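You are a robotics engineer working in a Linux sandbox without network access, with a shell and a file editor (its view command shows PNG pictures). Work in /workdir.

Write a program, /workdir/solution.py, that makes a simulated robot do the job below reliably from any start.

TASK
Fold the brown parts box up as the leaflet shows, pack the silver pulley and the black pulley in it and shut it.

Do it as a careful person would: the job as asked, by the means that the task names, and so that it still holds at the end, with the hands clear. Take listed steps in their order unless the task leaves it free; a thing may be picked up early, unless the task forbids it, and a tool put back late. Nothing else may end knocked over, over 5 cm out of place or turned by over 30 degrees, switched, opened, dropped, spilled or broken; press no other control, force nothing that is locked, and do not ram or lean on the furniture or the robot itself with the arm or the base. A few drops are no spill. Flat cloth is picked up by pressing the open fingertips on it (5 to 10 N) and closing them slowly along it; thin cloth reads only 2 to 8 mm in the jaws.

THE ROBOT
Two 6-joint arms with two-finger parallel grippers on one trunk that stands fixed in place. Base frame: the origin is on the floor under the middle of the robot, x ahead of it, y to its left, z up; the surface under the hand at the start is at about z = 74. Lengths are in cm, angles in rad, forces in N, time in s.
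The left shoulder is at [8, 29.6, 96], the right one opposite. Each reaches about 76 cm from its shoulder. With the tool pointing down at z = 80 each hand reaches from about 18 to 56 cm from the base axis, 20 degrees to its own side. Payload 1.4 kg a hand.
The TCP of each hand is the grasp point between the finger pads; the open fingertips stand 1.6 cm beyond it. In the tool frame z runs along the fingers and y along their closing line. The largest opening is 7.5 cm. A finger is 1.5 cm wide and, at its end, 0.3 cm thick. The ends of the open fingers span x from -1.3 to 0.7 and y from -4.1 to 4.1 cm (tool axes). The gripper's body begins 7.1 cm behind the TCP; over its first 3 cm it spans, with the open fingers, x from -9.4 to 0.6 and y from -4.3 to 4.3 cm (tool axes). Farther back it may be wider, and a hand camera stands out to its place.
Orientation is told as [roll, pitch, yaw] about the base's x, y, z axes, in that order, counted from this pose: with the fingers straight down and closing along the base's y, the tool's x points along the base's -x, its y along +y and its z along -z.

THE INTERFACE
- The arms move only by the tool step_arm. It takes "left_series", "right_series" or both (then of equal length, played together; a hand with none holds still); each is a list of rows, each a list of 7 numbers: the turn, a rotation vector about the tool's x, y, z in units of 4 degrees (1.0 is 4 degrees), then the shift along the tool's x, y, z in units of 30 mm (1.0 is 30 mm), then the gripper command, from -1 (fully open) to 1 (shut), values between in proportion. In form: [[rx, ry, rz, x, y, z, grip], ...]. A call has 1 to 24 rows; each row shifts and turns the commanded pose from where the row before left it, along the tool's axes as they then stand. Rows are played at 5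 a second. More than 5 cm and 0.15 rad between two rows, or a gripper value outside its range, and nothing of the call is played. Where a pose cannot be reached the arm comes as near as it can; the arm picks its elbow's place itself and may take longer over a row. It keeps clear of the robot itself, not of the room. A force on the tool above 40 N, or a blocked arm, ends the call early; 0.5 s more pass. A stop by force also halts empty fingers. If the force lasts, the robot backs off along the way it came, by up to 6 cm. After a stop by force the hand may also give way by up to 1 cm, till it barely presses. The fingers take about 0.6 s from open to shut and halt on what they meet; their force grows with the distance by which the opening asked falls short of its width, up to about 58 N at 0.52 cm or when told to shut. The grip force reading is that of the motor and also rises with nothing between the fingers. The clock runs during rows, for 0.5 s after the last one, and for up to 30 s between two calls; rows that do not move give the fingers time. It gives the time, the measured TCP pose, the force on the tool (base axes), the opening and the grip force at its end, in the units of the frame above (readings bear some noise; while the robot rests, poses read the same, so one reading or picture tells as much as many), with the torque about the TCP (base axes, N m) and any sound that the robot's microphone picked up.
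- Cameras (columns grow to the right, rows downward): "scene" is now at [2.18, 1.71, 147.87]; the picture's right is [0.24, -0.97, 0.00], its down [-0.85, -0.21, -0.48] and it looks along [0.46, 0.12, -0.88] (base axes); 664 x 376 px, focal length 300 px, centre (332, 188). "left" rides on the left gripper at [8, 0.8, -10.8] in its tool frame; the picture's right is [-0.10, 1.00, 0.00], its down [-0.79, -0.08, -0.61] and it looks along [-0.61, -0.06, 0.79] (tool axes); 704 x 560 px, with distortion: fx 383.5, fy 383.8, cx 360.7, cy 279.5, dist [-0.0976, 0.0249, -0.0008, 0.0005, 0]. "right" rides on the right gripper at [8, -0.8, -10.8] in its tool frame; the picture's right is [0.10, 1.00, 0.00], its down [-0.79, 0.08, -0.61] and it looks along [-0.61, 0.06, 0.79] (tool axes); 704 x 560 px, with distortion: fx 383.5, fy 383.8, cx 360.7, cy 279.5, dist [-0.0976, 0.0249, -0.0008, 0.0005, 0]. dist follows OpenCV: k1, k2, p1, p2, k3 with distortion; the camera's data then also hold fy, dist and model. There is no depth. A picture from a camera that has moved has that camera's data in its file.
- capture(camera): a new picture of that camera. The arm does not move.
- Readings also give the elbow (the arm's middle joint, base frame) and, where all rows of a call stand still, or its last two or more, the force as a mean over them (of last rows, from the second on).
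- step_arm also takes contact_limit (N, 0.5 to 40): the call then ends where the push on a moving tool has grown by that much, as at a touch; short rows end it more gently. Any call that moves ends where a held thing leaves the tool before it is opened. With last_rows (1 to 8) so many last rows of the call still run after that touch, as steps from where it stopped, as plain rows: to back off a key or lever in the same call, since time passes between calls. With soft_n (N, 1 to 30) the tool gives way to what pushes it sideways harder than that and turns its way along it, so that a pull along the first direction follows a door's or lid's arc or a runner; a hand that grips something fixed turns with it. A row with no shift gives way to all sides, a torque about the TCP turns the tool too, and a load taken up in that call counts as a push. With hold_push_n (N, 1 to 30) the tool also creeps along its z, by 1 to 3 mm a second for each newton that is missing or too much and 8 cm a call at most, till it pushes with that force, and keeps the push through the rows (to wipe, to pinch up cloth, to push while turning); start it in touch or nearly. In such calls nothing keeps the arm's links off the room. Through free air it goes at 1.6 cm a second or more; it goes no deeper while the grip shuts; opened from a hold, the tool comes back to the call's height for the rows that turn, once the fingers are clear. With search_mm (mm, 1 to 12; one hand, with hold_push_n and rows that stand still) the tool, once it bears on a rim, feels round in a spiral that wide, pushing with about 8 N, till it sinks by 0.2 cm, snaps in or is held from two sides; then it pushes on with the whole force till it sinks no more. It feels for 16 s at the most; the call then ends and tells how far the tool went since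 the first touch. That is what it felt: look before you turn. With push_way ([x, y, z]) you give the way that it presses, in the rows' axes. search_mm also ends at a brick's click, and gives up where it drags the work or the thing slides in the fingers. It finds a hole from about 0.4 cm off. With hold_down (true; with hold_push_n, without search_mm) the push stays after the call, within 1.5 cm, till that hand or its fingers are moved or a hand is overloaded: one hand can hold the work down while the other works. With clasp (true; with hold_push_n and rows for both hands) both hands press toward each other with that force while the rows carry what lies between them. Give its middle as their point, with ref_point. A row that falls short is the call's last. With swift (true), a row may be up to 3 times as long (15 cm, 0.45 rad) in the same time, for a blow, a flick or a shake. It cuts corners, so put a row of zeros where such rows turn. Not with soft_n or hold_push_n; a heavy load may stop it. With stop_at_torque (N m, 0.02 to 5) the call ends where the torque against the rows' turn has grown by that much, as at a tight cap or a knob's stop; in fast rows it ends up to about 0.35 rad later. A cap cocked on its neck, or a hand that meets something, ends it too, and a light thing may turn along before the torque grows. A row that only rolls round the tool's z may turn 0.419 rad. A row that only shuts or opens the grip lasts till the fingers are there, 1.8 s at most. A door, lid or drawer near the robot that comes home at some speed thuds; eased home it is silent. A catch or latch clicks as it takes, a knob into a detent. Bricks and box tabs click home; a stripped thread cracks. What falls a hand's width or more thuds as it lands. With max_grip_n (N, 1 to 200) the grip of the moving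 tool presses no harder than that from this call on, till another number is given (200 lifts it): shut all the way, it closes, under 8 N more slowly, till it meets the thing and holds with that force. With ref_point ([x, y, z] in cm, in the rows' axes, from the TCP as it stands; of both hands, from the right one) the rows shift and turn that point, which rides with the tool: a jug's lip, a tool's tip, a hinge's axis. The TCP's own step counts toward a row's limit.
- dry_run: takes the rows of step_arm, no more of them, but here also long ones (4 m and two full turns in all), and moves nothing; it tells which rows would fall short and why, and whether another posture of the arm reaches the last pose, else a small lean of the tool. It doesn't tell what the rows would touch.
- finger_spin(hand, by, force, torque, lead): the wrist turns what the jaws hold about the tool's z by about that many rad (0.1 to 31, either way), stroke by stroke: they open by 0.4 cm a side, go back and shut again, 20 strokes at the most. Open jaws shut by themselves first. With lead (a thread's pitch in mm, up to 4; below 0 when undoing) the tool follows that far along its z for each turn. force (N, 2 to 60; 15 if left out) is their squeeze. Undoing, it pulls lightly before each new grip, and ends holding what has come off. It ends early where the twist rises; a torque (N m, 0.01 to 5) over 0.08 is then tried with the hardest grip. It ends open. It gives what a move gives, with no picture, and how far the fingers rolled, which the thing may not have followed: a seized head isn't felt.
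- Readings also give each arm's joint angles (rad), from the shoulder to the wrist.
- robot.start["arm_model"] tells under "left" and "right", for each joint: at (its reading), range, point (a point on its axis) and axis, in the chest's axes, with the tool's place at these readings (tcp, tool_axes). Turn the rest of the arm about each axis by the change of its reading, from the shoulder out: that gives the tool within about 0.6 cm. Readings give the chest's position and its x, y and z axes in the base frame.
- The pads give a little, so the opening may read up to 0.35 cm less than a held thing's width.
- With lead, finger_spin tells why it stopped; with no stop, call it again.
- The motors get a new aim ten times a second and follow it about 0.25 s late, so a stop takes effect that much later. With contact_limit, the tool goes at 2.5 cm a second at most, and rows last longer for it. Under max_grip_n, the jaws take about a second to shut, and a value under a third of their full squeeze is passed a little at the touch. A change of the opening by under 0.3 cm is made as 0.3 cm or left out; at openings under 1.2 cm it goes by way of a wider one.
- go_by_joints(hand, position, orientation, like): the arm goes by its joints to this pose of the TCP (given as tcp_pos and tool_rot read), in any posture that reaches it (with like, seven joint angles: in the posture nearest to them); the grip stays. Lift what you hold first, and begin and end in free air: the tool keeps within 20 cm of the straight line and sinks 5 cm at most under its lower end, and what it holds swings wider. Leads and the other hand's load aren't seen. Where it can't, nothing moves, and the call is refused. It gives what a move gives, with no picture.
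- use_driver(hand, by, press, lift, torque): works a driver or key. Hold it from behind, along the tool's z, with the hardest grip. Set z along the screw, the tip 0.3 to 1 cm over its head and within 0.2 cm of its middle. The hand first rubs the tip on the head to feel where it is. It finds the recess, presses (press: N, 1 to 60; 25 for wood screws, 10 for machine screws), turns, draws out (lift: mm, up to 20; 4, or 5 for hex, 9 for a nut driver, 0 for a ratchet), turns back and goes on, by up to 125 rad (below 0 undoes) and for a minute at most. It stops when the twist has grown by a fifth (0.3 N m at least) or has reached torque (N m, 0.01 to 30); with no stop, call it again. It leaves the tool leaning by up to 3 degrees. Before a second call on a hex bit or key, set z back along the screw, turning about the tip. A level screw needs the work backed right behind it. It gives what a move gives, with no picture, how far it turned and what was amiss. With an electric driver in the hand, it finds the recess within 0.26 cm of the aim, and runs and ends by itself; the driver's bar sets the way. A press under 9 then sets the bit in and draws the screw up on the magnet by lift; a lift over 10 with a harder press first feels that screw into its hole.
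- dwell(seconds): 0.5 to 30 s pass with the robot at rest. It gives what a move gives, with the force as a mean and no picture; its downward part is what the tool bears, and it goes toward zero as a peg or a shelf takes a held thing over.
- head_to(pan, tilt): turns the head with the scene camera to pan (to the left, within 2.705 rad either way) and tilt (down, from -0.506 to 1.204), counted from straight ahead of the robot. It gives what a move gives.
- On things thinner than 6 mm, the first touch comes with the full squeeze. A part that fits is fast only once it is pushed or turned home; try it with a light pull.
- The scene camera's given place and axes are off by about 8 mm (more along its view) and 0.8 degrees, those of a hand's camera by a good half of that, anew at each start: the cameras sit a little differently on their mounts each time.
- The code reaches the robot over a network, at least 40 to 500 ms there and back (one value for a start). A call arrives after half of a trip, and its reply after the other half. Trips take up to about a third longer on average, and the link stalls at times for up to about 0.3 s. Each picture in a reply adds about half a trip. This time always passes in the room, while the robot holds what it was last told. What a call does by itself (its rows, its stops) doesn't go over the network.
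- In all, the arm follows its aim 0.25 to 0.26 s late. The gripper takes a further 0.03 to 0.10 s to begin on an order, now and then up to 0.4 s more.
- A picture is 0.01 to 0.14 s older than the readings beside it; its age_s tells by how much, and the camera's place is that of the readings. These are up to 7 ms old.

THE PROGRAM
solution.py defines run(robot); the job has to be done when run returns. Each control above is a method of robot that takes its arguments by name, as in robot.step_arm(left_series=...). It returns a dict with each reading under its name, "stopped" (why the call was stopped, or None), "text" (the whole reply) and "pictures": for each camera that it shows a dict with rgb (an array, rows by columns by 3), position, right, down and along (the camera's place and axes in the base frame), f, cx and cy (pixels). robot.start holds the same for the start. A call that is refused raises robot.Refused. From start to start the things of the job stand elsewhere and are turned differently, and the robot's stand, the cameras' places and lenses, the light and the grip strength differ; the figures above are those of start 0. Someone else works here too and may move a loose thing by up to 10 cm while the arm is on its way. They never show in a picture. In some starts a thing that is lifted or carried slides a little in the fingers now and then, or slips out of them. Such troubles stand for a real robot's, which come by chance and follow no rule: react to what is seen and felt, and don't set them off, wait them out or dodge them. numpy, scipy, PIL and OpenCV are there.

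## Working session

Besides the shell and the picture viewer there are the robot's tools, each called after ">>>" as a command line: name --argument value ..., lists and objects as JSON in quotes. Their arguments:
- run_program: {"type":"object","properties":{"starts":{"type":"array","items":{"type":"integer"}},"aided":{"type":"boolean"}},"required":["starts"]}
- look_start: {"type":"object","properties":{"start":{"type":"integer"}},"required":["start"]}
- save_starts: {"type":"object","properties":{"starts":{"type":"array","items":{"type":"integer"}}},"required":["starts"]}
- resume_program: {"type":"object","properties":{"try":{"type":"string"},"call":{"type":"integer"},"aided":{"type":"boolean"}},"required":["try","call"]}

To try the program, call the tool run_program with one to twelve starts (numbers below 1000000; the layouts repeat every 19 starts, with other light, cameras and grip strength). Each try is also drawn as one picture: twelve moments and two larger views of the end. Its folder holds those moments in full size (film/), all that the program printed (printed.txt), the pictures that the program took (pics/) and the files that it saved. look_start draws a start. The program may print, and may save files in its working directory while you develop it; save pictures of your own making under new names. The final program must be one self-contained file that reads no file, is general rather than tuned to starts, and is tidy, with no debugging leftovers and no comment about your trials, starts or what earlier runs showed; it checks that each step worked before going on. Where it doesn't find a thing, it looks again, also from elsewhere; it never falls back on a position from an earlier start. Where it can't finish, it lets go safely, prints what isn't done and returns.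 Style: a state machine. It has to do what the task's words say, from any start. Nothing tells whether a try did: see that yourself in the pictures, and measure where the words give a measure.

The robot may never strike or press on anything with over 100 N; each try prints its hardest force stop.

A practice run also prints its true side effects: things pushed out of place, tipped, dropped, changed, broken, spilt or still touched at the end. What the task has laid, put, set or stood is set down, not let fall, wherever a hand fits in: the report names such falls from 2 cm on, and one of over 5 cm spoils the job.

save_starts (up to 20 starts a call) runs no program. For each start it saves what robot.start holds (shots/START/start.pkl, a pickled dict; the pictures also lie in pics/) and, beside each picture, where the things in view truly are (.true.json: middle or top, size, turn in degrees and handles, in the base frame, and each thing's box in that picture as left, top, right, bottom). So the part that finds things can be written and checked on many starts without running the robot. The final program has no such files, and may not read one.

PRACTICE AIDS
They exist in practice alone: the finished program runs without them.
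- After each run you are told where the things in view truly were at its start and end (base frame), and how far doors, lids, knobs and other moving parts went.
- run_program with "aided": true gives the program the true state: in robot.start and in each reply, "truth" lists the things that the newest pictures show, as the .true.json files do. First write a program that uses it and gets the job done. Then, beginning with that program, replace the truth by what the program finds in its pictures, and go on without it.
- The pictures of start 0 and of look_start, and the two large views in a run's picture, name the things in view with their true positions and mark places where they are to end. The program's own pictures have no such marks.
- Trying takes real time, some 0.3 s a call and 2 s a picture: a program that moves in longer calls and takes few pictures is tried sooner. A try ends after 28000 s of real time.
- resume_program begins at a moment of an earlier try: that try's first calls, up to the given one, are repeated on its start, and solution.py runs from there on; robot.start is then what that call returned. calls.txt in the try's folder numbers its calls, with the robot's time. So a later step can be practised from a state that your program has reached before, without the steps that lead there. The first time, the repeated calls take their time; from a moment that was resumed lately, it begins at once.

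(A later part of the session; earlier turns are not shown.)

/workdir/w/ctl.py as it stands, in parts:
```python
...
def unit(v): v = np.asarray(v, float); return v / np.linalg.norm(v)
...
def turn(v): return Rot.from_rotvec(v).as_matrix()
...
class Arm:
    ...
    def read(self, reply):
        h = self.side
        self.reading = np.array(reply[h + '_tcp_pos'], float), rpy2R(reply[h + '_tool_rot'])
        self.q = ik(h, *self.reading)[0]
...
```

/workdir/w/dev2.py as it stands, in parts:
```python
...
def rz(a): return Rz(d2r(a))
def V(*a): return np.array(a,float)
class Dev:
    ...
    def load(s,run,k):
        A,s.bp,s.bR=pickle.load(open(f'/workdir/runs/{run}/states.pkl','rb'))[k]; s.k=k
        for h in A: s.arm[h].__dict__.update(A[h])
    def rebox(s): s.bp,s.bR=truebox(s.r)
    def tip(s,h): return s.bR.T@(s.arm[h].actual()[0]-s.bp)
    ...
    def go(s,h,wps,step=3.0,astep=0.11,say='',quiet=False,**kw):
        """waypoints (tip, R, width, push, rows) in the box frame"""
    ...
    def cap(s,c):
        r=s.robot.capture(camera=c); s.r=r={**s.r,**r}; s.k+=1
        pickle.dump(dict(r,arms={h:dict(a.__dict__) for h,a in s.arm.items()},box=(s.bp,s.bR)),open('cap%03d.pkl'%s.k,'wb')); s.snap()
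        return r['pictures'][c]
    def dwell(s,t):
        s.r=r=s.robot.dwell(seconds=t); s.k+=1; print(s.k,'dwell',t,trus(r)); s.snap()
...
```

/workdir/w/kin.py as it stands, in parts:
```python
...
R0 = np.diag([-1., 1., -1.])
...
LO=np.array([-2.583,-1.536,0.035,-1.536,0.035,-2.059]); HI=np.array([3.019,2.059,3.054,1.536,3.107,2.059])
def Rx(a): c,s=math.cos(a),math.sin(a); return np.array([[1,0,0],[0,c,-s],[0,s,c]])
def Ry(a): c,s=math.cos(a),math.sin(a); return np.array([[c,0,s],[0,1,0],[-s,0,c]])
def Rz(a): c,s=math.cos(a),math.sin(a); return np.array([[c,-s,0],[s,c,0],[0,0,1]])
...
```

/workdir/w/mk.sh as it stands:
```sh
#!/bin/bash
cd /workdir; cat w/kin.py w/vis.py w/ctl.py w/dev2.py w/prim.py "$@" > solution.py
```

View /workdir/runs/029_start6/film.png

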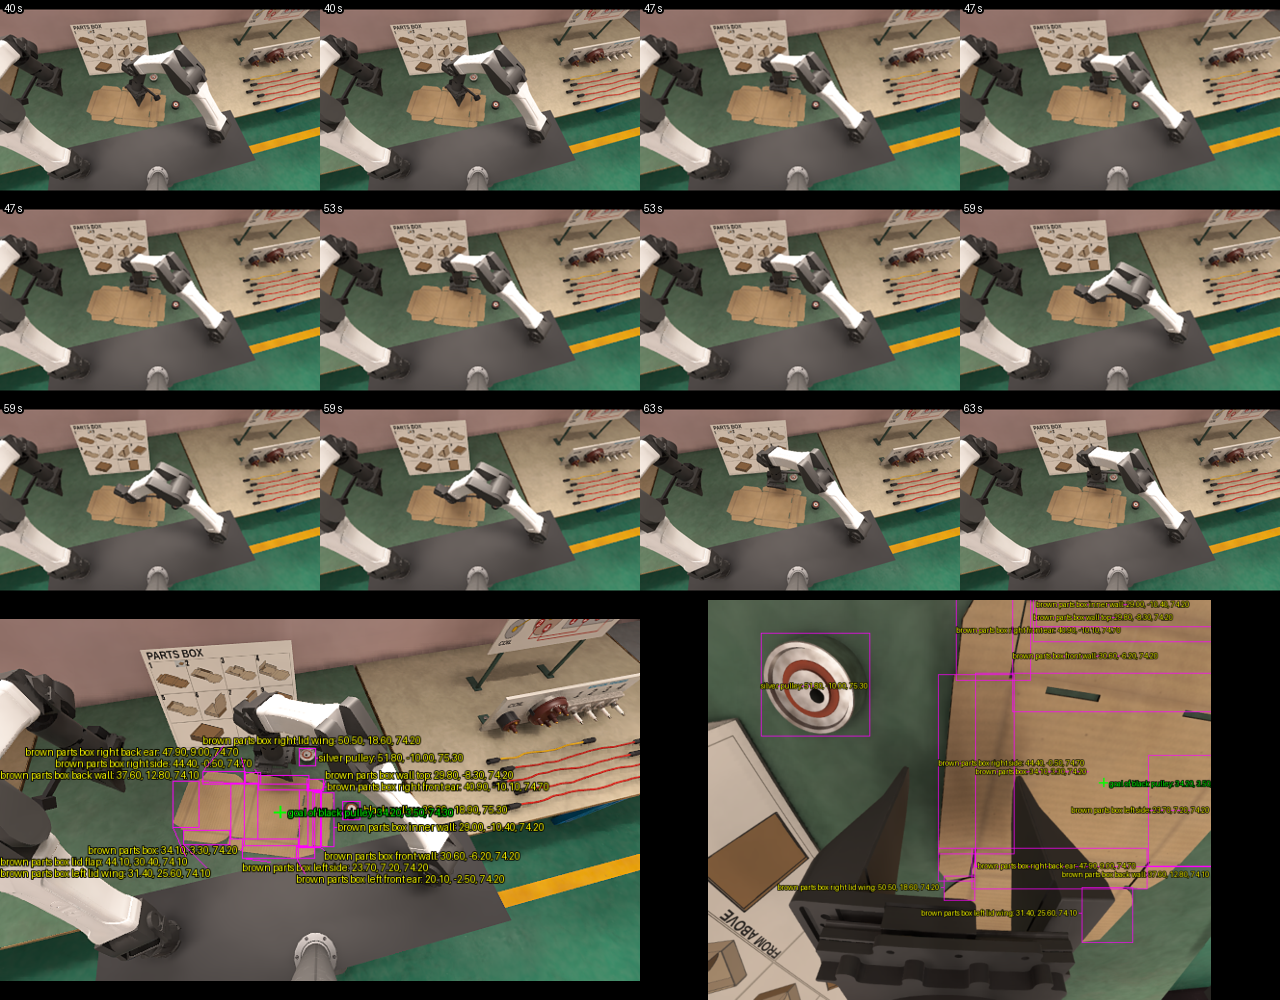

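```bash
cd /workdir; cat > w/feas.py <<'EOF'
exec(open('/workdir/w/kin.py').read())
TIP = np.array([-0.27, 0, 1.82])
d2r=math.radians
def ori(yaw,pitch=0,roll=0): return Rz(d2r(yaw))@Ry(d2r(pitch))@Rx(d2r(roll))@R0
X=np.load('/workdir/w/col.npy'); S=X[:28].reshape(7,4); S=np.r_[S,S[:4]*[1,-1,1,1]]
def vik(h,p,R):
    s=1 if h=='left' else -1
    A=R@R0; p3=p-A@np.array([-4.4,0,-16.63]); W=p3-[6,30*s,96]
    az=np.arctan2(W[...,1],W[...,0]); c,sn=np.cos(az),np.sin(az)
    B0=c[...,None]*A[...,0,:]+sn[...,None]*A[...,1,:]; B1=-sn[...,None]*A[...,0,:]+c[...,None]*A[...,1,:]; B2=A[...,2,:]
    a=np.arcsin(np.clip(-B1[...,2],-1,1)); t=np.arctan2(B0[...,2],B2[...,2]); b=np.arctan2(B1[...,0],B1[...,1])
    r=np.hypot(W[...,0],W[...,1])-2+7.4*np.sin(t); z=W[...,2]+7.4*np.cos(t)
    L1,L2=26.4,math.hypot(24.5,6); d=np.hypot(r,z); e=np.arccos(np.clip((d*d-L1*L1-L2*L2)/(2*L1*L2),-1,1))
    q2=np.arctan2(r,z)-np.arctan2(L2*np.sin(e),L1+L2*np.cos(e)); q3=e+math.atan2(6,24.5)
    q=np.stack([-s*az,q2,q3,t-q2-q3+math.pi,s*a+math.pi/2,s*b],-1)
    m=np.minimum(np.minimum(q-LO,HI-q).min(-1),(L1+L2-d)/10)
    def pt(r,z): return np.stack([6+(r+2)*c,30*s+(r+2)*sn,96+z],-1)
    p1=pt(L1*np.sin(q2),L1*np.cos(q2)); p2=pt(r,z)
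    cs=np.concatenate([p[...,None,:]+np.einsum('...ij,kj->...ki',R,S[:,:3]),np.stack([(p1+p2)/2,p1*.25+p2*.75,p2,(p2+p3)/2,p3],-2)],-2)
    return q,m,cs
RAD=np.r_[S[:,3],X[28:33]]
def body(c):
    dx=c[...,0]-X[33]; dz=np.abs(c[...,2]-X[34])-X[35]
    return (np.hypot(np.maximum(dx,0),np.maximum(dz,0))+np.minimum(np.maximum(dx,dz),0)-RAD).min(-1)
def score(h,tip,R):
    R=np.broadcast_to(R,tip.shape[:-1]+(3,3))
    q,m,c=vik(h,tip-R@TIP,R); return np.minimum(m,body(c)/10)
if __name__=='__main__':
    xs=np.arange(24,59,2.); ys=np.arange(30,-31,-4.); G=np.stack(np.meshgrid(xs,ys,indexing='ij'),-1); G=np.concatenate([G,np.full(G.shape[:2]+(1,),74.)],-1)
    import sys
    rmax=float(sys.argv[1]); PIT=eval(sys.argv[2]); out=[]
    for psi in eval(sys.argv[3]):
        u=-np.array([math.cos(d2r(psi)),math.sin(d2r(psi)),0]); ax=np.cross(u,[0,0,1]); best={}
        for h in ('left','right'):
            b=np.full(G.shape[:2],-9.)
            for flip in (0,1):
                for pit in PIT:
                    R=ori(psi+90+180*flip,pit); Q=Rot.from_rotvec(ax*d2r(rmax)).as_matrix()
                    m=np.min([score(h,G+u*.5+[0,0,5],R),score(h,G+u*.5-[0,0,3],R),score(h,G-u*2-[0,0,2],Q@R)],0); b=np.maximum(b,m)
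            best[h]=b>.15
        out.append(['psi %-13d'%psi]+[''.join('.LRB'[int(l)+2*int(r)] for l,r in zip(best['left'][i],best['right'][i]))+' ' for i in range(len(xs))][::-1])
    for i,row in enumerate(zip(*out)): print('%3s'%(int(xs[-i]) if i else ''),*row)
EOF
python3 w/feas.py 35 "(-25,-12,0,12,25)" "(-30,0,30,150,180,210)"; python3 w/feas.py 35 "(-25,-12,0,12,25)" "(60,90,120,-60,-90,-120)"
```

```text
    psi -30           psi 0             psi 30            psi 150           psi 180           psi 210          
 58 ................  ................  ................  LLLL......RRRRRR  ................  LLLLLL......RRRR 
 56 ................  ................  ................  LLLLL....RRRRRRR  LLLLLLL..RRRRRRR  LLLLLLL....RRRRR 
 54 ................  ................  ................  LLLLL...RRRRRRRR  LLLLLLL..RRRRRRR  LLLLLLLL...RRRRR 
 52 ................  ................  ................  LLLLLL.RRRRRRRRR  LLLLLLLLRRRRRRRR  LLLLLLLLL.RRRRRR 
 50 ................  ................  ................  LLLLLLBRRRRRRRRR  LLLLLLLBBRRRRRRR  LLLLLLLLLBRRRRRR 
 48 ................  ................  ................  LLLLLBBBRRRRRRRR  LLLLLLBBBBRRRRRR  LLLLLLLLBBBRRRRR 
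 46 L........RRRRR.R  ................  L.LLLLL........R  LLLLLBBBBRRRRRRR  LLLLLLBBBBRRRRRR  LLLLLLLBBBBRRRRR 
 44 L......RRRRRRRRR  ................  LLLLLLLLL......R  LLLLBBBBBBRRRRRR  LLLLLBBBBBBRRRRR  LLLLLLBBBBBBRRRR 
 42 LL....RRRRRRRRRR  ................  LLLLLLLLLL....RR  LLLLBBBBBBBRRRRR  LLLLLBBBBBBRRRRR  LLLLLBBBBBBBRRRR 
 40 LLL..RRRRRRRRRRR  ....LL....RR....  LLLLLLLLLLL..RRR  LLLLBBBBBBBRRRRR  LLLLBBBBBBBBRRRR  LLLLLBBBBBBBRRRR 
 38 LLL.RRRRRRRRRRRR  ..LLLL....RRRR..  LLLLLLLLLLLL.RRR  LLLLLBBBBBBBRRRR  LLLLLLLLBBBBRRRR  LLLLBBBBBBBBBRRR 
 36 LLLRRRRRRRRRRRRR  LLLLLLLLRRRRRRRR  LLLLLLLLLLLLLRRR  LLLLLBBBBBBBBRRR  LLLLLLLL.RRRRRRR  LLLBBBBBBBBBBRRR 
 34 LLLBRRRRRRRRRRRR  LLLLLLLBBRRRRRRR  LLLLLLLLLLLLBRRR  LLLLLLBBBBBBRRRR  LLLLLLL........R  LLLLBBBBBBBRRRRR 
 32 LLBBBRRRRRRRRRRR  LLLLLLBBBBRRRRRR  LLLLLLLLLLLBBBRR  LLLLLLLLLLBBRRRR  ................  LLLLBBBBBBRRRRRR 
 30 LLBBBBBRRRRRRRRR  LLLLLBBBBBBRRRRR  LLLLLLLLLBBBBBRR  ................  ................  LLLLLBRRRRRRRRRR 
 28 LLBBBBBBRRRRRRRR  LLLLLBBBBBBRRRRR  LLLLLLLLBBBBBBRR  ................  ................  ................ 
 26 LLLLLBBBBRRRRRRR  LLLLBBBBBBBBRRRR  LLLLLLLBBBBBBBRR  ................  ................  ................ 
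 24 LLLLLLLLL.RRRRRR  ................  LLLLLLLBBBBRRRRR  ................  ................  ................ 
    psi 60            psi 90            psi 120           psi -60           psi -90           psi -120         
 58 ................  LLLLLLL......RRR  LLLLL....RRRRRRR  ................  LLL......RRRRRRR  LLLLLLL....RRRRR 
 56 ...LLLL.........  LLLLLLLL....RRRR  LLLLLL..RRRRRRRR  .........RRRR...  LLLL....RRRRRRRR  LLLLLLLL..RRRRRR 
 54 .LLLLLLLL.......  LLLLLLLL...RRRRR  LLLLLLL.RRRRRRRR  .......RRRRRRRR.  LLLLL...RRRRRRRR  LLLLLLLL.RRRRRRR 
 52 LLLLLLLLLL.....R  LLLLLLLLL..RRRRR  LLLLLLLLRRRRRRRR  L.....RRRRRRRRRR  LLLLL..RRRRRRRRR  LLLLLLLLRRRRRRRR 
 50 LLLLLLLLLL....RR  LLLLLLLLL.RRRRRR  LLLLLLLBBRRRRRRR  LL....RRRRRRRRRR  LLLLLL.RRRRRRRRR  LLLLLLLBBRRRRRRR 
 48 LLLLLLLLLLL..RRR  LLLLLLLLLLRRRRRR  LLLLLLLBBRRRRRRR  LLL..RRRRRRRRRRR  LLLLLLRRRRRRRRRR  LLLLLLLBBRRRRRRR 
 46 LLLLLLLLLLL.RRRR  LLLLLLLLLBRRRRRR  LLLLLLLBBBRRRRRR  LLLL.RRRRRRRRRRR  LLLLLLBRRRRRRRRR  LLLLLLBBBRRRRRRR 
 44 LLLLLLLLLLL.RRRR  LLLLLLLLLBBRRRRR  LLLLLLBBBBRRRRRR  LLLL.RRRRRRRRRRR  LLLLLBBRRRRRRRRR  LLLLLLBBBBRRRRRR 
 42 LLLLLLLLLLLBRRRR  LLLLLLLLLBBRRRRR  LLLLLLBBBBRRRRRR  LLLLBRRRRRRRRRRR  LLLLLBBRRRRRRRRR  LLLLLLBBBBRRRRRR 
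 40 LLLLLLLLLLBBRRRR  LLLLLLLLBBBRRRRR  LLLLLLBBBBRRRRRR  LLLLBBRRRRRRRRRR  LLLLLBBBRRRRRRRR  LLLLLLBBBBRRRRRR 
 38 LLLLLLLLLLBBRRRR  LLLLLLLLBBBBRRRR  LLLLLLBBBBBRRRRR  LLLLBBRRRRRRRRRR  LLLLBBBBRRRRRRRR  LLLLLBBBBBRRRRRR 
 36 LLLLLLLLLLBBBRRR  LLLLLLLLBBBBRRRR  LLLLLLBBBBBRRRRR  LLLBBBRRRRRRRRRR  LLLLBBBBRRRRRRRR  LLLLLBBBBBRRRRRR 
 34 LLLLLLLLLLBBBRRR  LLLLLLLLBBBBRRRR  LLLLLLBBBBBRRRRR  LLLBBBRRRRRRRRRR  LLLLBBBBRRRRRRRR  LLLLLBBBBBRRRRRR 
 32 LLLLLLLLLLBBBRRR  LLLLLLLLLBBBRRRR  LLLLLLLLLBBRRRRR  LLLLBBRRRRRRRRRR  LLLLBBBRRRRRRRRR  LLLLLBBBRRRRRRRR 
 30 LLLLLLLLLLBBRRRR  LLLLLLLLLLBRRRRR  LLLLLLLLLLLBRRRR  LLLLLBRRRRRRRRRR  LLLLLBRRRRRRRRRR  LLLLBBBRRRRRRRRR 
 28 LLLLLLLLLLBRRRRR  LLLLLLLLLLBRRRRR  ........LLLL....  LLLLLLRRRRRRRRRR  LLLLLBRRRRRRRRRR  LLLLBRRRRRRRRRRR 
 26 LLLLLLLLLLRRRRRR  LLLLLLLLLL.RRRRR  ................  LLLLLL...RRRRRRR  LLLLL.RRRRRRRRRR  ................ 
 24 LLLLLLLL..RRRRRR  LLLLLLLLLL.RRRRR  ................  LLLLLL..RRRRRRRR  LLLLL.RRRRRRRRRR  ................ 
```

```bash
cd /workdir; cat > w/prim.py <<'EOF'
def low(R,w):
    return min((R@V(x,y,0))[2] for x in(-.71,.7) for y in(-w/2-.15,w/2+.15))
Z=V(0,0,1)
class Crease:
    def __init__(s,c,u,L,flip,pitch=0,a=None):
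        s.c=V(*c,0); s.u=V(*u,0); s.L=L; s.a=a; s.ax=np.cross(s.u,Z)
        s.R=ori(math.degrees(math.atan2(u[1],u[0]))-90+180*flip,pitch); s.dz=-low(s.R,0)
    def pose(s,rho,w):
        Q=turn(s.ax*d2r(rho)); return s.c-s.a*s.u+Z*.3+Q@(s.u*w/2+Z*s.dz), Q@s.R
    def w_edge(s,rho,h0=0.1):
        r=d2r(rho); return s.a*math.cos(r)+math.sqrt(max(s.L**2-(s.a*math.sin(r)+h0)**2,0))
    def w_face(s,rho,th):
        r=d2r(rho); t=d2r(th); return s.a*math.cos(r)+s.a*math.sin(r)/math.tan(t-r)+.15/math.sin(t-r)
def bite(d,h,k,a=.9,F=24,G=18,top=34):
    k.a=a; W=k.a+k.L+.45; f=V(0,0,-F); p,R=k.pose(-3,W)
    d.go(h,[(p+Z*5,R,W),(p+Z*1,R,W),(p,R,W,f*0,3),(p,R,W,f*.3,2)],max_grip_n=200,quiet=True)
    p,R=k.pose(-2,W-.45)
    d.go(h,[(p,R,W-.45,f*.3,2),(p,R,W-.45,f,2)],quiet=True)
    d.go(h,[(p,R,0,f,1),(p,R,0,f,4)],max_grip_n=G,say='bite')
    w0=d.r[h+'_width']
    d.go(h,[(*k.pose(rho,min(w0,k.w_edge(rho))),0,f,1) for rho in np.arange(4,top+1,6)],say='rolled')
    d.go(h,[(*k.pose(top,W),W,f*.5,2),(*k.pose(top*.5,W),W,f*.1,3),(k.pose(0,W)[0]+Z*5,k.R,W)],max_grip_n=200,say='off'); d.rebox()
def fold(d,h,k,th0,th,a=3.0,rmax=36,F=20,G=14,hold=20):
    k.a=a; f=V(0,0,-F); W=min(7.5,a+k.L*math.cos(d2r(th0))+.7); h0=k.L*math.sin(d2r(th0)); p,R=k.pose(-2.3,W)
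    d.go(h,[(p+Z*5,R,W),(p+Z*1,R,W),(p,R,W,f*0,3),(*k.pose(2,W),W,f,5)],max_grip_n=200,say='down')
    wend=k.w_face(rmax,th); k3=3*F/20*W/7
    d.go(h,[(*k.pose(rho+k3,k.w_edge(rho,h0)),k.w_edge(rho,h0),f,2) for rho in np.linspace(0,rmax,7)],max_grip_n=G,say='rolled')
    d.go(h,[(*k.pose(rmax+2,3.2),3.2,f,5)],say='closing')
    d.go(h,[(*k.pose(rmax+1,wend),wend,f,3),(*k.pose(rmax+1,wend),wend,f,2)],say='end %.2f'%wend); d.dwell(hold)
    d.go(h,[(*k.pose(rmax,4),4,f*.8,3),(*k.pose(rmax*.5,5),5,f*.5,4),(*k.pose(0,5.5),5.5,f*0,4),(k.pose(0,5.5)[0]+Z*7,k.R,5.5)],max_grip_n=200,say='off'); d.rebox()
def drag(d,h,goal,at=(0,0),yaw=0,pitch=0,F=8):
    R=ori(yaw,pitch); p=V(*at,.3-low(R,7.5)); f=V(0,0,-F)
    d.go(h,[(p+Z*6,R,7.5),(p+Z*1,R,7.5),(p,R,7.5,f*0,3),(p,R,7.5,f,3)],max_grip_n=200,say='press')
    Q=d.bR.T@rz(goal[2]); p1=d.bR.T@(V(*goal[:2],74)-d.bp)+Q@p; e=unit((p1-p)*[1,1,0])
    d.go(h,[(p,R,7.5,f+e*.45*F,2),(p1,Q@R,7.5,f+e*.45*F),(p1,Q@R,7.5,f,3)],step=.8,astep=.04,say='dragged')
    d.go(h,[(p1,Q@R,7.5,f*0,3),(p1+Z*7,Q@R,7.5)],say='off'); d.rebox()
EOF
cat > w/e.py <<'EOF'
def run(robot):
    d=Dev(robot); d.load('029_start6',37); d.rebox(); h='right'
    k=Crease((9.15,-4),(1,0),3.92,1)
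    fold(d,h,k,17,140); d.cap(h)
    d.go(h,[(V(4,-4,12),ori(90),7.5),(V(0,0,10),ori(30),7.5)])
    drag(d,h,(39.5,11,0),at=(0,-3),yaw=30)
    d.cap('scene')
EOF
w/mk.sh w/e.py
```

```text
(no output)
```

>>> resume_program --try "029_start6" --call 37 --aided true

```text
start 6: the program ran to its end; ended at 110 s after 12 calls; force stops 0; side effects: none; picture: runs/030_start6/film.png
truly, at the start (base frame, cm): brown parts box middle [34.8, 3.3, 74.1], turned -19.0 degrees; silver pulley middle [51.8, -10.0, 75.3], turned 134.0 degrees; brown parts box inside top [34.9, 3.5, 74.3], turned -19.0 degrees; black pulley middle [29.3, -18.9, 75.3], turned 109.0 degrees; brown parts box left back ear middle [27.6, 16.4, 74.1], turned to 0.0 degrees (shut 90.0, open 0.0); brown parts box back wall middle [38.1, 12.9, 74.1], turned to -0.0 degrees (shut 90.0, open 0.0); brown parts box left side middle [24.3, 6.9, 74.1], turned to 0.0 degrees (shut 90.0, open 0.0); brown parts box left lid wing middle [31.7, 25.5, 74.1], turned to 0.0 degrees (shut 90.0, open 0.0); brown parts box lid middle [41.2, 22.0, 74.1], turned to 0.0 degrees (shut 90.0, open 0.0); brown parts box inner wall middle [30.1, -10.5, 74.1], turned to 0.0 degrees (shut 90.0, open 0.0); brown parts box right back ear middle [48.6, 9.3, 74.1], turned to 0.0 degrees (shut 90.0, open 0.0); brown parts box left front ear middle [21.0, -2.8, 74.1], turned to 0.0 degrees (shut 90.0, open 0.0); brown parts box wall top middle [30.8, -8.4, 74.1], turned to 0.0 degrees (shut 90.0, open 0.0); brown parts box front wall middle [31.6, -6.3, 74.1], turned to -0.0 degrees (shut 90.0, open 0.0); brown parts box right side middle [45.3, -0.3, 74.1], turned to 0.0 degrees (shut 90.0, open 0.0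); brown parts box right lid wing middle [50.9, 19.0, 74.1], turned to 0.0 degrees (shut 90.0, open 0.0)
truly, at the end (base frame, cm): brown parts box middle [38.4, 7.9, 74.2], turned -11.0 degrees; silver pulley middle [51.8, -10.0, 75.3], turned 134.0 degrees; brown parts box inside top [38.4, 8.1, 74.3], turned -11.0 degrees; brown parts box front wall middle [36.4, -2.0, 74.2], turned to 0.0 degrees (shut 90.0, open 0.0); brown parts box right side middle [49.2, 5.7, 74.6], turned to 13.1 degrees (shut 90.0, open 0.0); brown parts box back wall middle [40.4, 17.8, 74.2], turned to 0.0 degrees (shut 90.0, open 0.0); brown parts box wall top middle [35.9, -4.3, 74.2], turned to -0.0 degrees (shut 90.0, open 0.0); brown parts box left side middle [27.5, 10.1, 74.2], turned to 0.0 degrees (shut 90.0, open 0.0); brown parts box right front ear middle [47.2, -4.3, 74.6], turned to 0.0 degrees (shut 90.0, open 0.0); brown parts box inner wall middle [35.5, -6.5, 74.2], turned to -0.0 degrees (shut 90.0, open 0.0); brown parts box right back ear middle [51.2, 15.6, 74.6], turned to 0.0 degrees (shut 90.0, open 0.0); brown parts box left front ear middle [25.5, 0.1, 74.2], turned to 0.0 degrees (shut 90.0, open 0.0); brown parts box left back ear middle [29.5, 19.9, 74.2], turned to 0.0 degrees (shut 90.0, open 0.0); brown parts box lid flap middle [44.1, 36.2, 74.1], turned to 0.0 degrees (shut 90.0, open 0.0); brown parts box lid middle [42.3, 27.2, 74.2], turned to -0.0 degrees (shut 90.0, open 0.0); brown parts box left lid wing middle [32.4, 29.5, 74.2], turned to 0.0 degrees (shut 90.0, open 0.0)
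truly, parts that move: brown parts box left back ear turns from 90 (shut) to 0 (open) degrees: 0 at the start, 0 to 0 on the way, 0 at the end; brown parts box back wall turns from 90 (shut) to 0 (open) degrees: -0 at the start, -0 to -0 on the way, 0 at the end; brown parts box left side turns from 90 (shut) to 0 (open) degrees: 0 at the start, 0 to 0 on the way, 0 at the end; brown parts box left lid wing turns from 90 (shut) to 0 (open) degrees: 0 at the start, 0 to 0 on the way, 0 at the end; brown parts box lid turns from 90 (shut) to 0 (open) degrees: 0 at the start, 0 to 0 on the way, -0 at the end; brown parts box inner wall turns from 90 (shut) to 0 (open) degrees: 0 at the start, 0 to 0 on the way, -0 at the end; brown parts box right back ear turns from 90 (shut) to 0 (open) degrees: 0 at the start, 0 to 0 on the way, 0 at the end; brown parts box left front ear turns from 90 (shut) to 0 (open) degrees: 0 at the start, 0 to 0 on the way, 0 at the end
38 r down to [ 9.87 -4.    0.43] err [-0.04 -0.13 -0.51] [ 0.3  1.6 -0. ] F [ -0.1  -0.  -17.9] w7.5 g0.0 RS=17 B(34.1,3.3,74.1,-20.0,0)
39 r rolled to [ 8.11 -4.    1.9 ] err [ 0.08 -0.22 -0.34] [-0.2  2.1 -0.1] F [ -1.5   0.4 -16.7] w5.2 g0.1 RS=17 B(34.2,3.3,74.1,-20.0,0)
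40 r closing to [ 7.41 -4.    1.29] err [ 0.03 -0.17 -0.37] [-0.   1.8  0.1] F [ -1.4   0.1 -17. ] w3.1 g0.0 RS=17 B(34.2,3.3,74.1,-20.0,0)
41 r end 2.14 to [ 7.01 -4.    0.94] err [ 0.13 -0.17 -0.25] [-0.1  1.1 -0.1] F [ -1.3   0.1 -17.7] w2.3 g0.1 RS=17 B(34.2,3.3,74.1,-20.0,0)
42 dwell 20 RS=17 B(34.2,3.3,74.1,-20.0,0)
43 r off to [ 8.9 -4.   7.3] err [-0.09 -0.04 -0.32] [-0.3 -0.4 -0. ] F [-0.2 -0.2  1. ] w5.6 g0.1 RS=13 B(34.2,3.3,74.1,-20.0,0)
45 r  to [ 0.  0. 10.] err [0.08 0.09 0.34] [ 0.3 -0.2  0. ] F [-0.2  0.1 -1.1] w7.5 g0.0 RS=13 B(34.2,3.3,74.1,-20.0,0)
46 r press to [ 0.  -3.   0.3] err [ 0.02  0.03 -0.13] [-0.  -0.2  0.1] F [-0.  -0.1 -7.3] w7.5 g0.1 RS=13 B(34.2,3.3,74.1,-20.0,0)
MARGIN right [3.38 6.21 0.3 ] 0.0
MARGIN right [3.38 6.21 0.3 ] 0.0
47 r dragged to [3.38 6.21 0.3 ] err [0.74 0.99 1.25] [ 3.5 -1.5 -1.1] F [ -1.5  -2.4 -10.1] w7.4 g0.1 RS=13 B(38.4,7.9,74.1,-11.0,0)
MARGIN right [3.38 6.21 0.3 ] 0.0
MARGIN right [3.38 6.21 7.3 ] 0.0
48 r off to [3.38 6.21 7.3 ] err [0.36 0.19 0.02] [ 3.6 -1.7 -0.5] F [-1.5 -2.9 -0.1] w7.5 g0.0 RS=13 B(38.4,7.9,74.2,-11.0,0)
```

```bash
cd /workdir; python3 - <<'EOF'
import re
s=open('w/prim.py').read()
a=s.index("    d.go(h,[(*k.pose(rho+k3"); b=s.index("    d.go(h,[(*k.pose(rmax+2,3.2)")
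s=s[:a]+"""    w=k.w_edge(0,h0); d.go(h,[(*k.pose(2,w),wend,f,1),(*k.pose(2,w),wend,f,3)],max_grip_n=G,say='shut')
    for rho in np.linspace(0,rmax,5)[1:]:
        d.go(h,[(*k.pose(rho+k3,min(d.r[h+'_width'],k.w_edge(rho,h0))),wend,f,3)],say='rolled')
"""+s[b:].replace("(*k.pose(rmax+2,3.2),3.2,f,5)","(*k.pose(rmax+2,min(3.2,d.r[h+'_width'])),wend,f,3)")
open('w/prim.py','w').write(s)
EOF
cat > w/e.py <<'EOF'
def run(robot):
    d=Dev(robot); d.load('029_start6',37); d.rebox(); h='right'
    k=Crease((9.15,-4),(1,0),3.92,1)
    fold(d,h,k,17,140); d.cap(h)
EOF
w/mk.sh w/e.py
```

```text
(no output)
```

>>> resume_program --try "029_start6" --call 37 --aided true

```text
start 6: the program ran to its end; ended at 99 s after 11 calls; force stops 0; side effects: pk box right side is still touched; picture: runs/031_start6/film.png
truly, at the start (base frame, cm): brown parts box middle [34.8, 3.3, 74.1], turned -19.0 degrees; silver pulley middle [51.8, -10.0, 75.3], turned 134.0 degrees; brown parts box inside top [34.9, 3.5, 74.3], turned -19.0 degrees; black pulley middle [29.3, -18.9, 75.3], turned 109.0 degrees; brown parts box left back ear middle [27.6, 16.4, 74.1], turned to 0.0 degrees (shut 90.0, open 0.0); brown parts box back wall middle [38.1, 12.9, 74.1], turned to -0.0 degrees (shut 90.0, open 0.0); brown parts box left side middle [24.3, 6.9, 74.1], turned to 0.0 degrees (shut 90.0, open 0.0); brown parts box left lid wing middle [31.7, 25.5, 74.1], turned to 0.0 degrees (shut 90.0, open 0.0); brown parts box lid middle [41.2, 22.0, 74.1], turned to 0.0 degrees (shut 90.0, open 0.0); brown parts box inner wall middle [30.1, -10.5, 74.1], turned to 0.0 degrees (shut 90.0, open 0.0); brown parts box right back ear middle [48.6, 9.3, 74.1], turned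 to 0.0 degrees (shut 90.0, open 0.0); brown parts box left front ear middle [21.0, -2.8, 74.1], turned to 0.0 degrees (shut 90.0, open 0.0); brown parts box wall top middle [30.8, -8.4, 74.1], turned to 0.0 degrees (shut 90.0, open 0.0); brown parts box front wall middle [31.6, -6.3, 74.1], turned to -0.0 degrees (shut 90.0, open 0.0); brown parts box right side middle [45.3, -0.3, 74.1], turned to 0.0 degrees (shut 90.0, open 0.0); brown parts box right lid wing middle [50.9, 19.0, 74.1], turned to 0.0 degrees (shut 90.0, open 0.0)
truly, at the end (base frame, cm): brown parts box middle [32.2, 4.3, 74.1], turned -21.0 degrees; silver pulley middle [51.8, -10.0, 75.3], turned 134.0 degrees; brown parts box inside top [32.2, 4.5, 74.3], turned -21.0 degrees; black pulley middle [29.3, -18.9, 75.3], turned 109.0 degrees; brown parts box right side middle [42.4, 0.4, 75.0], turned to 27.1 degrees (shut 90.0, open 0.0); brown parts box right front ear middle [38.7, -9.1, 75.0], turned to -0.0 degrees (shut 90.0, open 0.0); brown parts box front wall middle [28.6, -5.2, 74.2], turned to 0.3 degrees (shut 90.0, open 0.0); brown parts box wall top middle [27.8, -7.3, 74.2], turned to -0.0 degrees (shut 90.0, open 0.0); brown parts box right back ear middle [45.9, 9.8, 75.0], turned to 0.0 degrees (shut 90.0, open 0.0); brown parts box inner wall middle [27.0, -9.4, 74.2], turned to -0.0 degrees (shut 90.0, open 0.0); brown parts box back wall middle [35.8, 13.8, 74.2], turned to 0.1 degrees (shut 90.0, open 0.0); brown parts box lid flap middle [42.5, 31.3, 74.2], turned to 0.0 degrees (shut 90.0, open 0.0); brown parts box left side middle [21.8, 8.3, 74.2], turned to 0.0 degrees (shut 90.0, open 0.0); brown parts box left front ear middle [18.2, -1.3, 74.2], turned to 0.1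 degrees (shut 90.0, open 0.0); brown parts box right lid wing middle [48.8, 19.4, 74.2], turned to 0.0 degrees (shut 90.0, open 0.0); brown parts box lid middle [39.2, 22.7, 74.2], turned to -0.1 degrees (shut 90.0, open 0.0)
truly, parts that move: brown parts box left back ear turns from 90 (shut) to 0 (open) degrees: 0 at the start, 0 to 0 on the way, 0 at the end; brown parts box back wall turns from 90 (shut) to 0 (open) degrees: -0 at the start, -0 to 0.1 on the way, 0.1 at the end; brown parts box left side turns from 90 (shut) to 0 (open) degrees: 0 at the start, 0 to 0 on the way, 0 at the end; brown parts box left lid wing turns from 90 (shut) to 0 (open) degrees: 0 at the start, 0 to 0 on the way, 0 at the end; brown parts box lid turns from 90 (shut) to 0 (open) degrees: 0 at the start, -0.1 to 0 on the way, -0.1 at the end; brown parts box inner wall turns from 90 (shut) to 0 (open) degrees: 0 at the start, 0 to 0 on the way, -0 at the end; brown parts box right back ear turns from 90 (shut) to 0 (open) degrees: 0 at the start, 0 to 0 on the way, 0 at the end; brown parts box left front ear turns from 90 (shut) to 0 (open) degrees: 0 at the start, 0 to 0.1 on the way, 0.1 at the end
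38 r down to [ 9.87 -4.    0.43] err [-0.04 -0.13 -0.51] [ 0.3  1.6 -0. ] F [ -0.1  -0.  -17.9] w7.5 g0.0 RS=17 B(34.1,3.3,74.1,-20.0,0)
39 r shut to [ 9.52 -4.    0.42] err [-0.14 -0.15 -0.51] [ 0.4  1.5 -0.2] F [ -0.1  -0.2 -17.9] w6.4 g12.7 RS=18 B(34.1,3.3,74.1,-20.0,0)
40 r rolled to [ 9.27 -4.    0.97] err [-0.08 -0.16 -0.56] [ 0.5  1.8 -0.3] F [ -0.5  -0.1 -16.9] w5.4 g3.3 RS=31 B(33.8,3.5,74.1,-21.0,0)
41 r rolled to [ 8.68 -4.    1.28] err [ 0.38 -0.11 -0.67] [ 0.4  0.8 -0.6] F [ -1.9  -0.  -15.6] w3.6 g1.7 RS=32 B(33.0,4.1,74.2,-22.0,0)
42 r rolled to [ 7.73 -4.    1.22] err [ 1.11 -0.09 -0.29] [ 0.4 -0.2 -0.5] F [ -3.9   0.2 -15.1] w3.6 g11.5 RS=42 B(33.0,4.1,74.1,-22.0,0)
43 r rolled to [ 7.53 -4.    1.43] err [ 1.11 -0.1  -0.27] [ 0.5  0.3 -0.2] F [ -5.1  -0.1 -14.7] w3.5 g10.6 RS=51 B(32.9,4.1,74.1,-22.0,0)
44 r closing to [ 7.41 -4.    1.29] err [ 1.21 -0.14 -0.14] [ 0.4 -0.7 -0.4] F [ -4.9  -0.2 -15.7] w3.5 g10.2 RS=51 B(32.9,4.1,74.1,-22.0,0)
45 r end 2.14 to [ 7.01 -4.    0.94] err [ 1.59 -0.1   0.19] [ 0.3 -1.7 -0.6] F [ -5.2   0.2 -16.2] w3.5 g9.6 RS=51 B(32.9,4.1,74.1,-22.0,0)
46 dwell 20 RS=51 B(32.8,4.1,74.1,-22.0,0)
   NOTE stopped in row 2 (right hand): the held thing left the tool; the commanded pose is now the measured one
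47 r off to [ 8.9 -4.   7.3] err [-0.17 -0.01 -5.46] [0. 0. 0.] F [0. 0. 0.] w3.4 g0.1 RS=27 B(32.2,4.3,74.2,-21.0,0)
```

```bash
cd /workdir; python3 - <<'EOF'
s=open('w/prim.py').read()
s=s.replace("F=20,G=14,hold=20","F=23,G=7,hold=20").replace("wend,f,3)],say='closing')","wend,f,3)],say='closing',max_grip_n=12)").replace("(*k.pose(2,W),W,f,5)","(*k.pose(3,W),W,f,5)").replace("(*k.pose(2,w),wend,f,1),(*k.pose(2,w),wend,f,3)","(*k.pose(3,w),wend,f,1),(*k.pose(3,w),wend,f,3)")
s=s.replace("d.go(h,[(*k.pose(rmax,4),4,f*.8,3),","d.go(h,[(*k.pose(rmax,wend+.3),4.2,f,1),(*k.pose(rmax,4.2),4.2,f*.8,2),")
open('w/prim.py','w').write(s)
EOF
w/mk.sh w/e.py
```

```text
(no output)
```

>>> resume_program --try "029_start6" --call 37 --aided true

```text
start 6: the program ran to its end; ended at 101 s after 11 calls; force stops 0; side effects: none; picture: runs/032_start6/film.png
truly, at the start (base frame, cm): brown parts box middle [34.8, 3.3, 74.1], turned -19.0 degrees; silver pulley middle [51.8, -10.0, 75.3], turned 134.0 degrees; brown parts box inside top [34.9, 3.5, 74.3], turned -19.0 degrees; black pulley middle [29.3, -18.9, 75.3], turned 109.0 degrees; brown parts box left back ear middle [27.6, 16.4, 74.1], turned to 0.0 degrees (shut 90.0, open 0.0); brown parts box back wall middle [38.1, 12.9, 74.1], turned to -0.0 degrees (shut 90.0, open 0.0); brown parts box left side middle [24.3, 6.9, 74.1], turned to 0.0 degrees (shut 90.0, open 0.0); brown parts box left lid wing middle [31.7, 25.5, 74.1], turned to 0.0 degrees (shut 90.0, open 0.0); brown parts box lid middle [41.2, 22.0, 74.1], turned to 0.0 degrees (shut 90.0, open 0.0); brown parts box inner wall middle [30.1, -10.5, 74.1], turned to 0.0 degrees (shut 90.0, open 0.0); brown parts box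 right back ear middle [48.6, 9.3, 74.1], turned to 0.0 degrees (shut 90.0, open 0.0); brown parts box left front ear middle [21.0, -2.8, 74.1], turned to 0.0 degrees (shut 90.0, open 0.0); brown parts box wall top middle [30.8, -8.4, 74.1], turned to 0.0 degrees (shut 90.0, open 0.0); brown parts box front wall middle [31.6, -6.3, 74.1], turned to -0.0 degrees (shut 90.0, open 0.0); brown parts box right side middle [45.3, -0.3, 74.1], turned to 0.0 degrees (shut 90.0, open 0.0); brown parts box right lid wing middle [50.9, 19.0, 74.1], turned to 0.0 degrees (shut 90.0, open 0.0)
truly, at the end (base frame, cm): brown parts box middle [32.4, 4.4, 74.2], turned -22.0 degrees; silver pulley middle [51.8, -10.0, 75.3], turned 134.0 degrees; brown parts box inside top [32.5, 4.5, 74.3], turned -22.0 degrees; black pulley middle [29.3, -18.9, 75.3], turned 109.0 degrees; brown parts box right side middle [42.5, 0.2, 75.1], turned to 27.4 degrees (shut 90.0, open 0.0); brown parts box right front ear middle [38.6, -9.2, 75.0], turned to -0.0 degrees (shut 90.0, open 0.0); brown parts box front wall middle [28.6, -5.0, 74.2], turned to 0.4 degrees (shut 90.0, open 0.0); brown parts box right back ear middle [46.3, 9.6, 75.0], turned to 0.0 degrees (shut 90.0, open 0.0); brown parts box wall top middle [27.7, -7.1, 74.2], turned to -0.0 degrees (shut 90.0, open 0.0); brown parts box inner wall middle [26.9, -9.2, 74.2], turned to -0.0 degrees (shut 90.0, open 0.0); brown parts box back wall middle [36.3, 13.7, 74.2], turned to -0.0 degrees (shut 90.0, open 0.0); brown parts box lid flap middle [43.4, 31.1, 74.2], turned to 0.0 degrees (shut 90.0, open 0.0); brown parts box left side middle [22.2, 8.6, 74.2], turned to 0.0 degrees (shut 90.0, open 0.0); brown parts box left lid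 wing middle [30.6, 26.7, 74.2], turned to 0.0 degrees (shut 90.0, open 0.0); brown parts box left front ear middle [18.3, -0.9, 74.2], turned to 0.4 degrees (shut 90.0, open 0.0); brown parts box lid middle [39.9, 22.6, 74.2], turned to 0.0 degrees (shut 90.0, open 0.0)
truly, parts that move: brown parts box left back ear turns from 90 (shut) to 0 (open) degrees: 0 at the start, 0 to 0 on the way, 0 at the end; brown parts box back wall turns from 90 (shut) to 0 (open) degrees: -0 at the start, -0 to 0.1 on the way, -0 at the end; brown parts box left side turns from 90 (shut) to 0 (open) degrees: 0 at the start, 0 to 0 on the way, 0 at the end; brown parts box left lid wing turns from 90 (shut) to 0 (open) degrees: 0 at the start, 0 to 0 on the way, 0 at the end; brown parts box lid turns from 90 (shut) to 0 (open) degrees: 0 at the start, 0 to 0 on the way, 0 at the end; brown parts box inner wall turns from 90 (shut) to 0 (open) degrees: 0 at the start, 0 to 0 on the way, -0 at the end; brown parts box right back ear turns from 90 (shut) to 0 (open) degrees: 0 at the start, 0 to 0 on the way, 0 at the end; brown parts box left front ear turns from 90 (shut) to 0 (open) degrees: 0 at the start, 0 to 0.4 on the way, 0.4 at the end
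38 r down to [ 9.87 -4.    0.49] err [-0.14 -0.11 -0.61] [ 0.3  2.1 -0. ] F [ -0.1   0.  -20.6] w7.5 g0.0 RS=17 B(34.1,3.3,74.1,-20.0,0)
39 r shut to [ 9.52 -4.    0.48] err [-0.19 -0.11 -0.58] [ 0.4  1.9 -0.1] F [ -0.1  -0.1 -20.7] w6.2 g9.5 RS=18 B(34.1,3.4,74.1,-20.0,0)
40 r rolled to [ 9.17 -4.    0.98] err [-0.06 -0.17 -0.63] [ 0.4  1.8 -0.2] F [ -0.7  -0.1 -19.6] w5.5 g4.2 RS=33 B(33.9,3.5,74.1,-21.0,0)
41 r rolled to [ 8.7  -4.    1.31] err [ 0.21 -0.28 -0.65] [-0.   1.5 -0.3] F [ -1.6   0.1 -18.8] w4.9 g6.6 RS=45 B(33.7,3.6,74.1,-21.0,0)
42 r rolled to [ 8.26 -4.    1.55] err [ 0.45 -0.19 -0.62] [ 0.4  1.1 -0.4] F [ -2.8  -0.  -18.1] w4.0 g4.2 RS=49 B(33.2,3.9,74.1,-21.0,0)
43 r rolled to [ 7.7  -4.    1.59] err [ 0.85 -0.13 -0.47] [ 0.5  0.8 -0.5] F [ -4.5   0.  -17.7] w3.7 g5.3 RS=56 B(33.1,4.0,74.1,-22.0,0)
44 r closing to [ 7.41 -4.    1.29] err [ 1.07 -0.22 -0.28] [ 0.3 -0.3 -0.9] F [ -4.4   0.2 -18.6] w3.5 g10.2 RS=53 B(32.9,4.2,74.2,-22.0,0)
45 r end 2.14 to [ 7.01 -4.    0.94] err [ 1.44 -0.18  0.08] [ 0.2 -1.4 -0.8] F [ -4.9   0.2 -19.1] w3.5 g9.8 RS=53 B(32.9,4.2,74.2,-22.0,0)
46 dwell 20 RS=53 B(32.8,4.2,74.2,-22.0,0)
47 r off to [ 8.9 -4.   7.3] err [ 0.02 -0.15 -0.4 ] [-0.7 -0.4  0. ] F [-0.3  0.1  1.2] w5.5 g0.1 RS=27 B(32.4,4.4,74.2,-22.0,0)
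```

```bash
cd /workdir; python3 - <<'EOF'
s=open('w/prim.py').read()
a=s.index("def fold("); b=s.index("def drag(")
s=s[:a]+"""def fold(d,h,k,th0,th,a=3.0,rmax=36,F=23,hold=20,over=.25,stop=False):
    k.a=a; f=V(0,0,-F); h0=k.L*math.sin(d2r(th0)); w=k.w_edge(0,h0); W=min(7.5,w+.7); p,R=k.pose(-2.3,W)
    d.go(h,[(p+Z*5,R,W),(p+Z*1,R,W),(p,R,W,f*0,3),(*k.pose(3,W),W,f,5)],max_grip_n=200,quiet=True)
    k.a=a-over; k3=3*F/20; w=k.w_edge(0,h0)
    d.go(h,[(*k.pose(3,w),w,f,1),(*k.pose(3,w),w,f,1)],say='shut %.2f'%w)
    for part in (np.arange(3,19,3),np.arange(21,rmax+1,3)):
        d.go(h,[(*k.pose(rho+k3*k.w_edge(rho,h0)/7,k.w_edge(rho,h0)),k.w_edge(rho,h0),f,1) for rho in part],say='rolled %.2f'%k.w_edge(part[-1],h0))
    wend=k.w_face(rmax,th)
    if stop: wend=k.w_edge(rmax,h0)
    else:
        d.go(h,[(*k.pose(rmax+2,3.6),3.6,f,4)],say='closing')
        d.go(h,[(*k.pose(rmax+1,wend),wend,f,4),(*k.pose(rmax+1,wend),wend,f,2)],say='end %.2f'%wend)
    d.dwell(hold); W=max(5,wend+1)
    d.go(h,[(*k.pose(rmax,wend+.3),wend+1,f,1),(*k.pose(rmax,W),W,f*.8,2),(*k.pose(rmax*.5,W),W,f*.5,4),(*k.pose(0,W+.5),W+.5,f*0,4),(k.pose(0,W+.5)[0]+Z*7,k.R,W+.5)],max_grip_n=200,say='off'); d.rebox()
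"""+s[b:]
open('w/prim.py','w').write(s)
EOF
w/mk.sh w/e.py
```

```text
(no output)
```

>>> resume_program --try "029_start6" --call 37 --aided true

```text
start 6: the program ran to its end; ended at 100 s after 9 calls; force stops 0; side effects: none; picture: runs/033_start6/film.png
truly, at the start (base frame, cm): brown parts box middle [34.8, 3.3, 74.1], turned -19.0 degrees; silver pulley middle [51.8, -10.0, 75.3], turned 134.0 degrees; brown parts box inside top [34.9, 3.5, 74.3], turned -19.0 degrees; black pulley middle [29.3, -18.9, 75.3], turned 109.0 degrees; brown parts box left back ear middle [27.6, 16.4, 74.1], turned to 0.0 degrees (shut 90.0, open 0.0); brown parts box back wall middle [38.1, 12.9, 74.1], turned to -0.0 degrees (shut 90.0, open 0.0); brown parts box left side middle [24.3, 6.9, 74.1], turned to 0.0 degrees (shut 90.0, open 0.0); brown parts box left lid wing middle [31.7, 25.5, 74.1], turned to 0.0 degrees (shut 90.0, open 0.0); brown parts box lid middle [41.2, 22.0, 74.1], turned to 0.0 degrees (shut 90.0, open 0.0); brown parts box inner wall middle [30.1, -10.5, 74.1], turned to 0.0 degrees (shut 90.0, open 0.0); brown parts box right back ear middle [48.6, 9.3, 74.1], turned to 0.0 degrees (shut 90.0, open 0.0); brown parts box left front ear middle [21.0, -2.8, 74.1], turned to 0.0 degrees (shut 90.0, open 0.0); brown parts box wall top middle [30.8, -8.4, 74.1], turned to 0.0 degrees (shut 90.0, open 0.0); brown parts box front wall middle [31.6, -6.3, 74.1], turned to -0.0 degrees (shut 90.0, open 0.0); brown parts box right side middle [45.3, -0.3, 74.1], turned to 0.0 degrees (shut 90.0, open 0.0); brown parts box right lid wing middle [50.9, 19.0, 74.1], turned to 0.0 degrees (shut 90.0, open 0.0)
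truly, at the end (base frame, cm): brown parts box middle [34.2, 3.3, 74.2], turned -20.0 degrees; silver pulley middle [51.8, -10.0, 75.3], turned 134.0 degrees; brown parts box inside top [34.2, 3.5, 74.3], turned -20.0 degrees; black pulley middle [29.3, -18.9, 75.3], turned 109.0 degrees; brown parts box right side middle [44.5, -0.5, 74.6], turned to 13.2 degrees (shut 90.0, open 0.0); brown parts box right front ear middle [41.0, -10.1, 74.6], turned to 0.0 degrees (shut 90.0, open 0.0); brown parts box front wall middle [30.7, -6.2, 74.2], turned to 0.0 degrees (shut 90.0, open 0.0); brown parts box wall top middle [29.9, -8.3, 74.2], turned to -0.0 degrees (shut 90.0, open 0.0); brown parts box inner wall middle [29.1, -10.4, 74.2], turned to -0.0 degrees (shut 90.0, open 0.0); brown parts box right back ear middle [48.0, 9.0, 74.6], turned to 0.0 degrees (shut 90.0, open 0.0); brown parts box back wall middle [37.6, 12.8, 74.1], turned to -0.0 degrees (shut 90.0, open 0.0); brown parts box lid flap middle [44.1, 30.5, 74.1], turned to 0.0 degrees (shut 90.0, open 0.0); brown parts box left side middle [23.7, 7.2, 74.2], turned to 0.0 degrees (shut 90.0, open 0.0); brown parts box left front ear middle [20.2, -2.5, 74.2], turned to 0.0 degrees (shut 90.0, open 0.0); brown parts box left lid wing middle [31.5, 25.6, 74.1], turned to 0.0 degrees (shut 90.0, open 0.0); brown parts box lid middle [41.0, 21.9, 74.1], turned to 0.0 degrees (shut 90.0, open 0.0)
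truly, parts that move: brown parts box left back ear turns from 90 (shut) to 0 (open) degrees: 0 at the start, 0 to 0 on the way, 0 at the end; brown parts box back wall turns from 90 (shut) to 0 (open) degrees: -0 at the start, -0 to -0 on the way, -0 at the end; brown parts box left side turns from 90 (shut) to 0 (open) degrees: 0 at the start, 0 to 0 on the way, 0 at the end; brown parts box left lid wing turns from 90 (shut) to 0 (open) degrees: 0 at the start, 0 to 0 on the way, 0 at the end; brown parts box lid turns from 90 (shut) to 0 (open) degrees: 0 at the start, 0 to 0 on the way, 0 at the end; brown parts box inner wall turns from 90 (shut) to 0 (open) degrees: 0 at the start, 0 to 0 on the way, -0 at the end; brown parts box right back ear turns from 90 (shut) to 0 (open) degrees: 0 at the start, 0 to 0 on the way, 0 at the end; brown parts box left front ear turns from 90 (shut) to 0 (open) degrees: 0 at the start, 0 to 0 on the way, 0 at the end
39 r shut 6.50 to [ 9.64 -4.    0.47] err [-0.29 -0.19 -0.61] [ 0.4  2.5 -0. ] F [ -0.   -0.1 -20.6] w6.5 g0.1 RS=17 B(34.1,3.3,74.1,-20.0,0)
40 r rolled 5.99 to [ 9.2  -4.    1.37] err [-0.27 -0.36 -0.65] [-0.2  2.8 -0.1] F [ -0.7   0.2 -19.4] w6.0 g2.5 RS=38 B(34.1,3.3,74.1,-20.0,0)
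41 r rolled 5.01 to [ 8.36 -4.    1.86] err [-0.22 -0.4  -0.54] [-0.5  2.5 -0. ] F [ -1.    0.3 -20. ] w5.0 g0.0 RS=18 B(34.1,3.3,74.1,-20.0,0)
42 r closing to [ 7.82 -4.    1.41] err [-0.21 -0.21 -0.45] [-0.3  2.   0. ] F [ -0.6   0.2 -20.7] w3.5 g0.0 RS=18 B(34.2,3.3,74.1,-20.0,0)
43 r end 1.98 to [ 7.19 -4.    0.89] err [-0.17 -0.21 -0.44] [-0.   1.9 -0. ] F [ -0.9   0.1 -20.5] w1.9 g0.0 RS=18 B(34.2,3.3,74.1,-20.0,0)
44 dwell 20 RS=18 B(34.2,3.3,74.1,-20.0,0)
45 r off to [ 9.15 -4.    7.3 ] err [-0.04 -0.25 -0.45] [-0.6 -0.5 -0.1] F [-0.5 -0.1  1.6] w5.5 g0.0 RS=13 B(34.2,3.3,74.2,-20.0,0)
```

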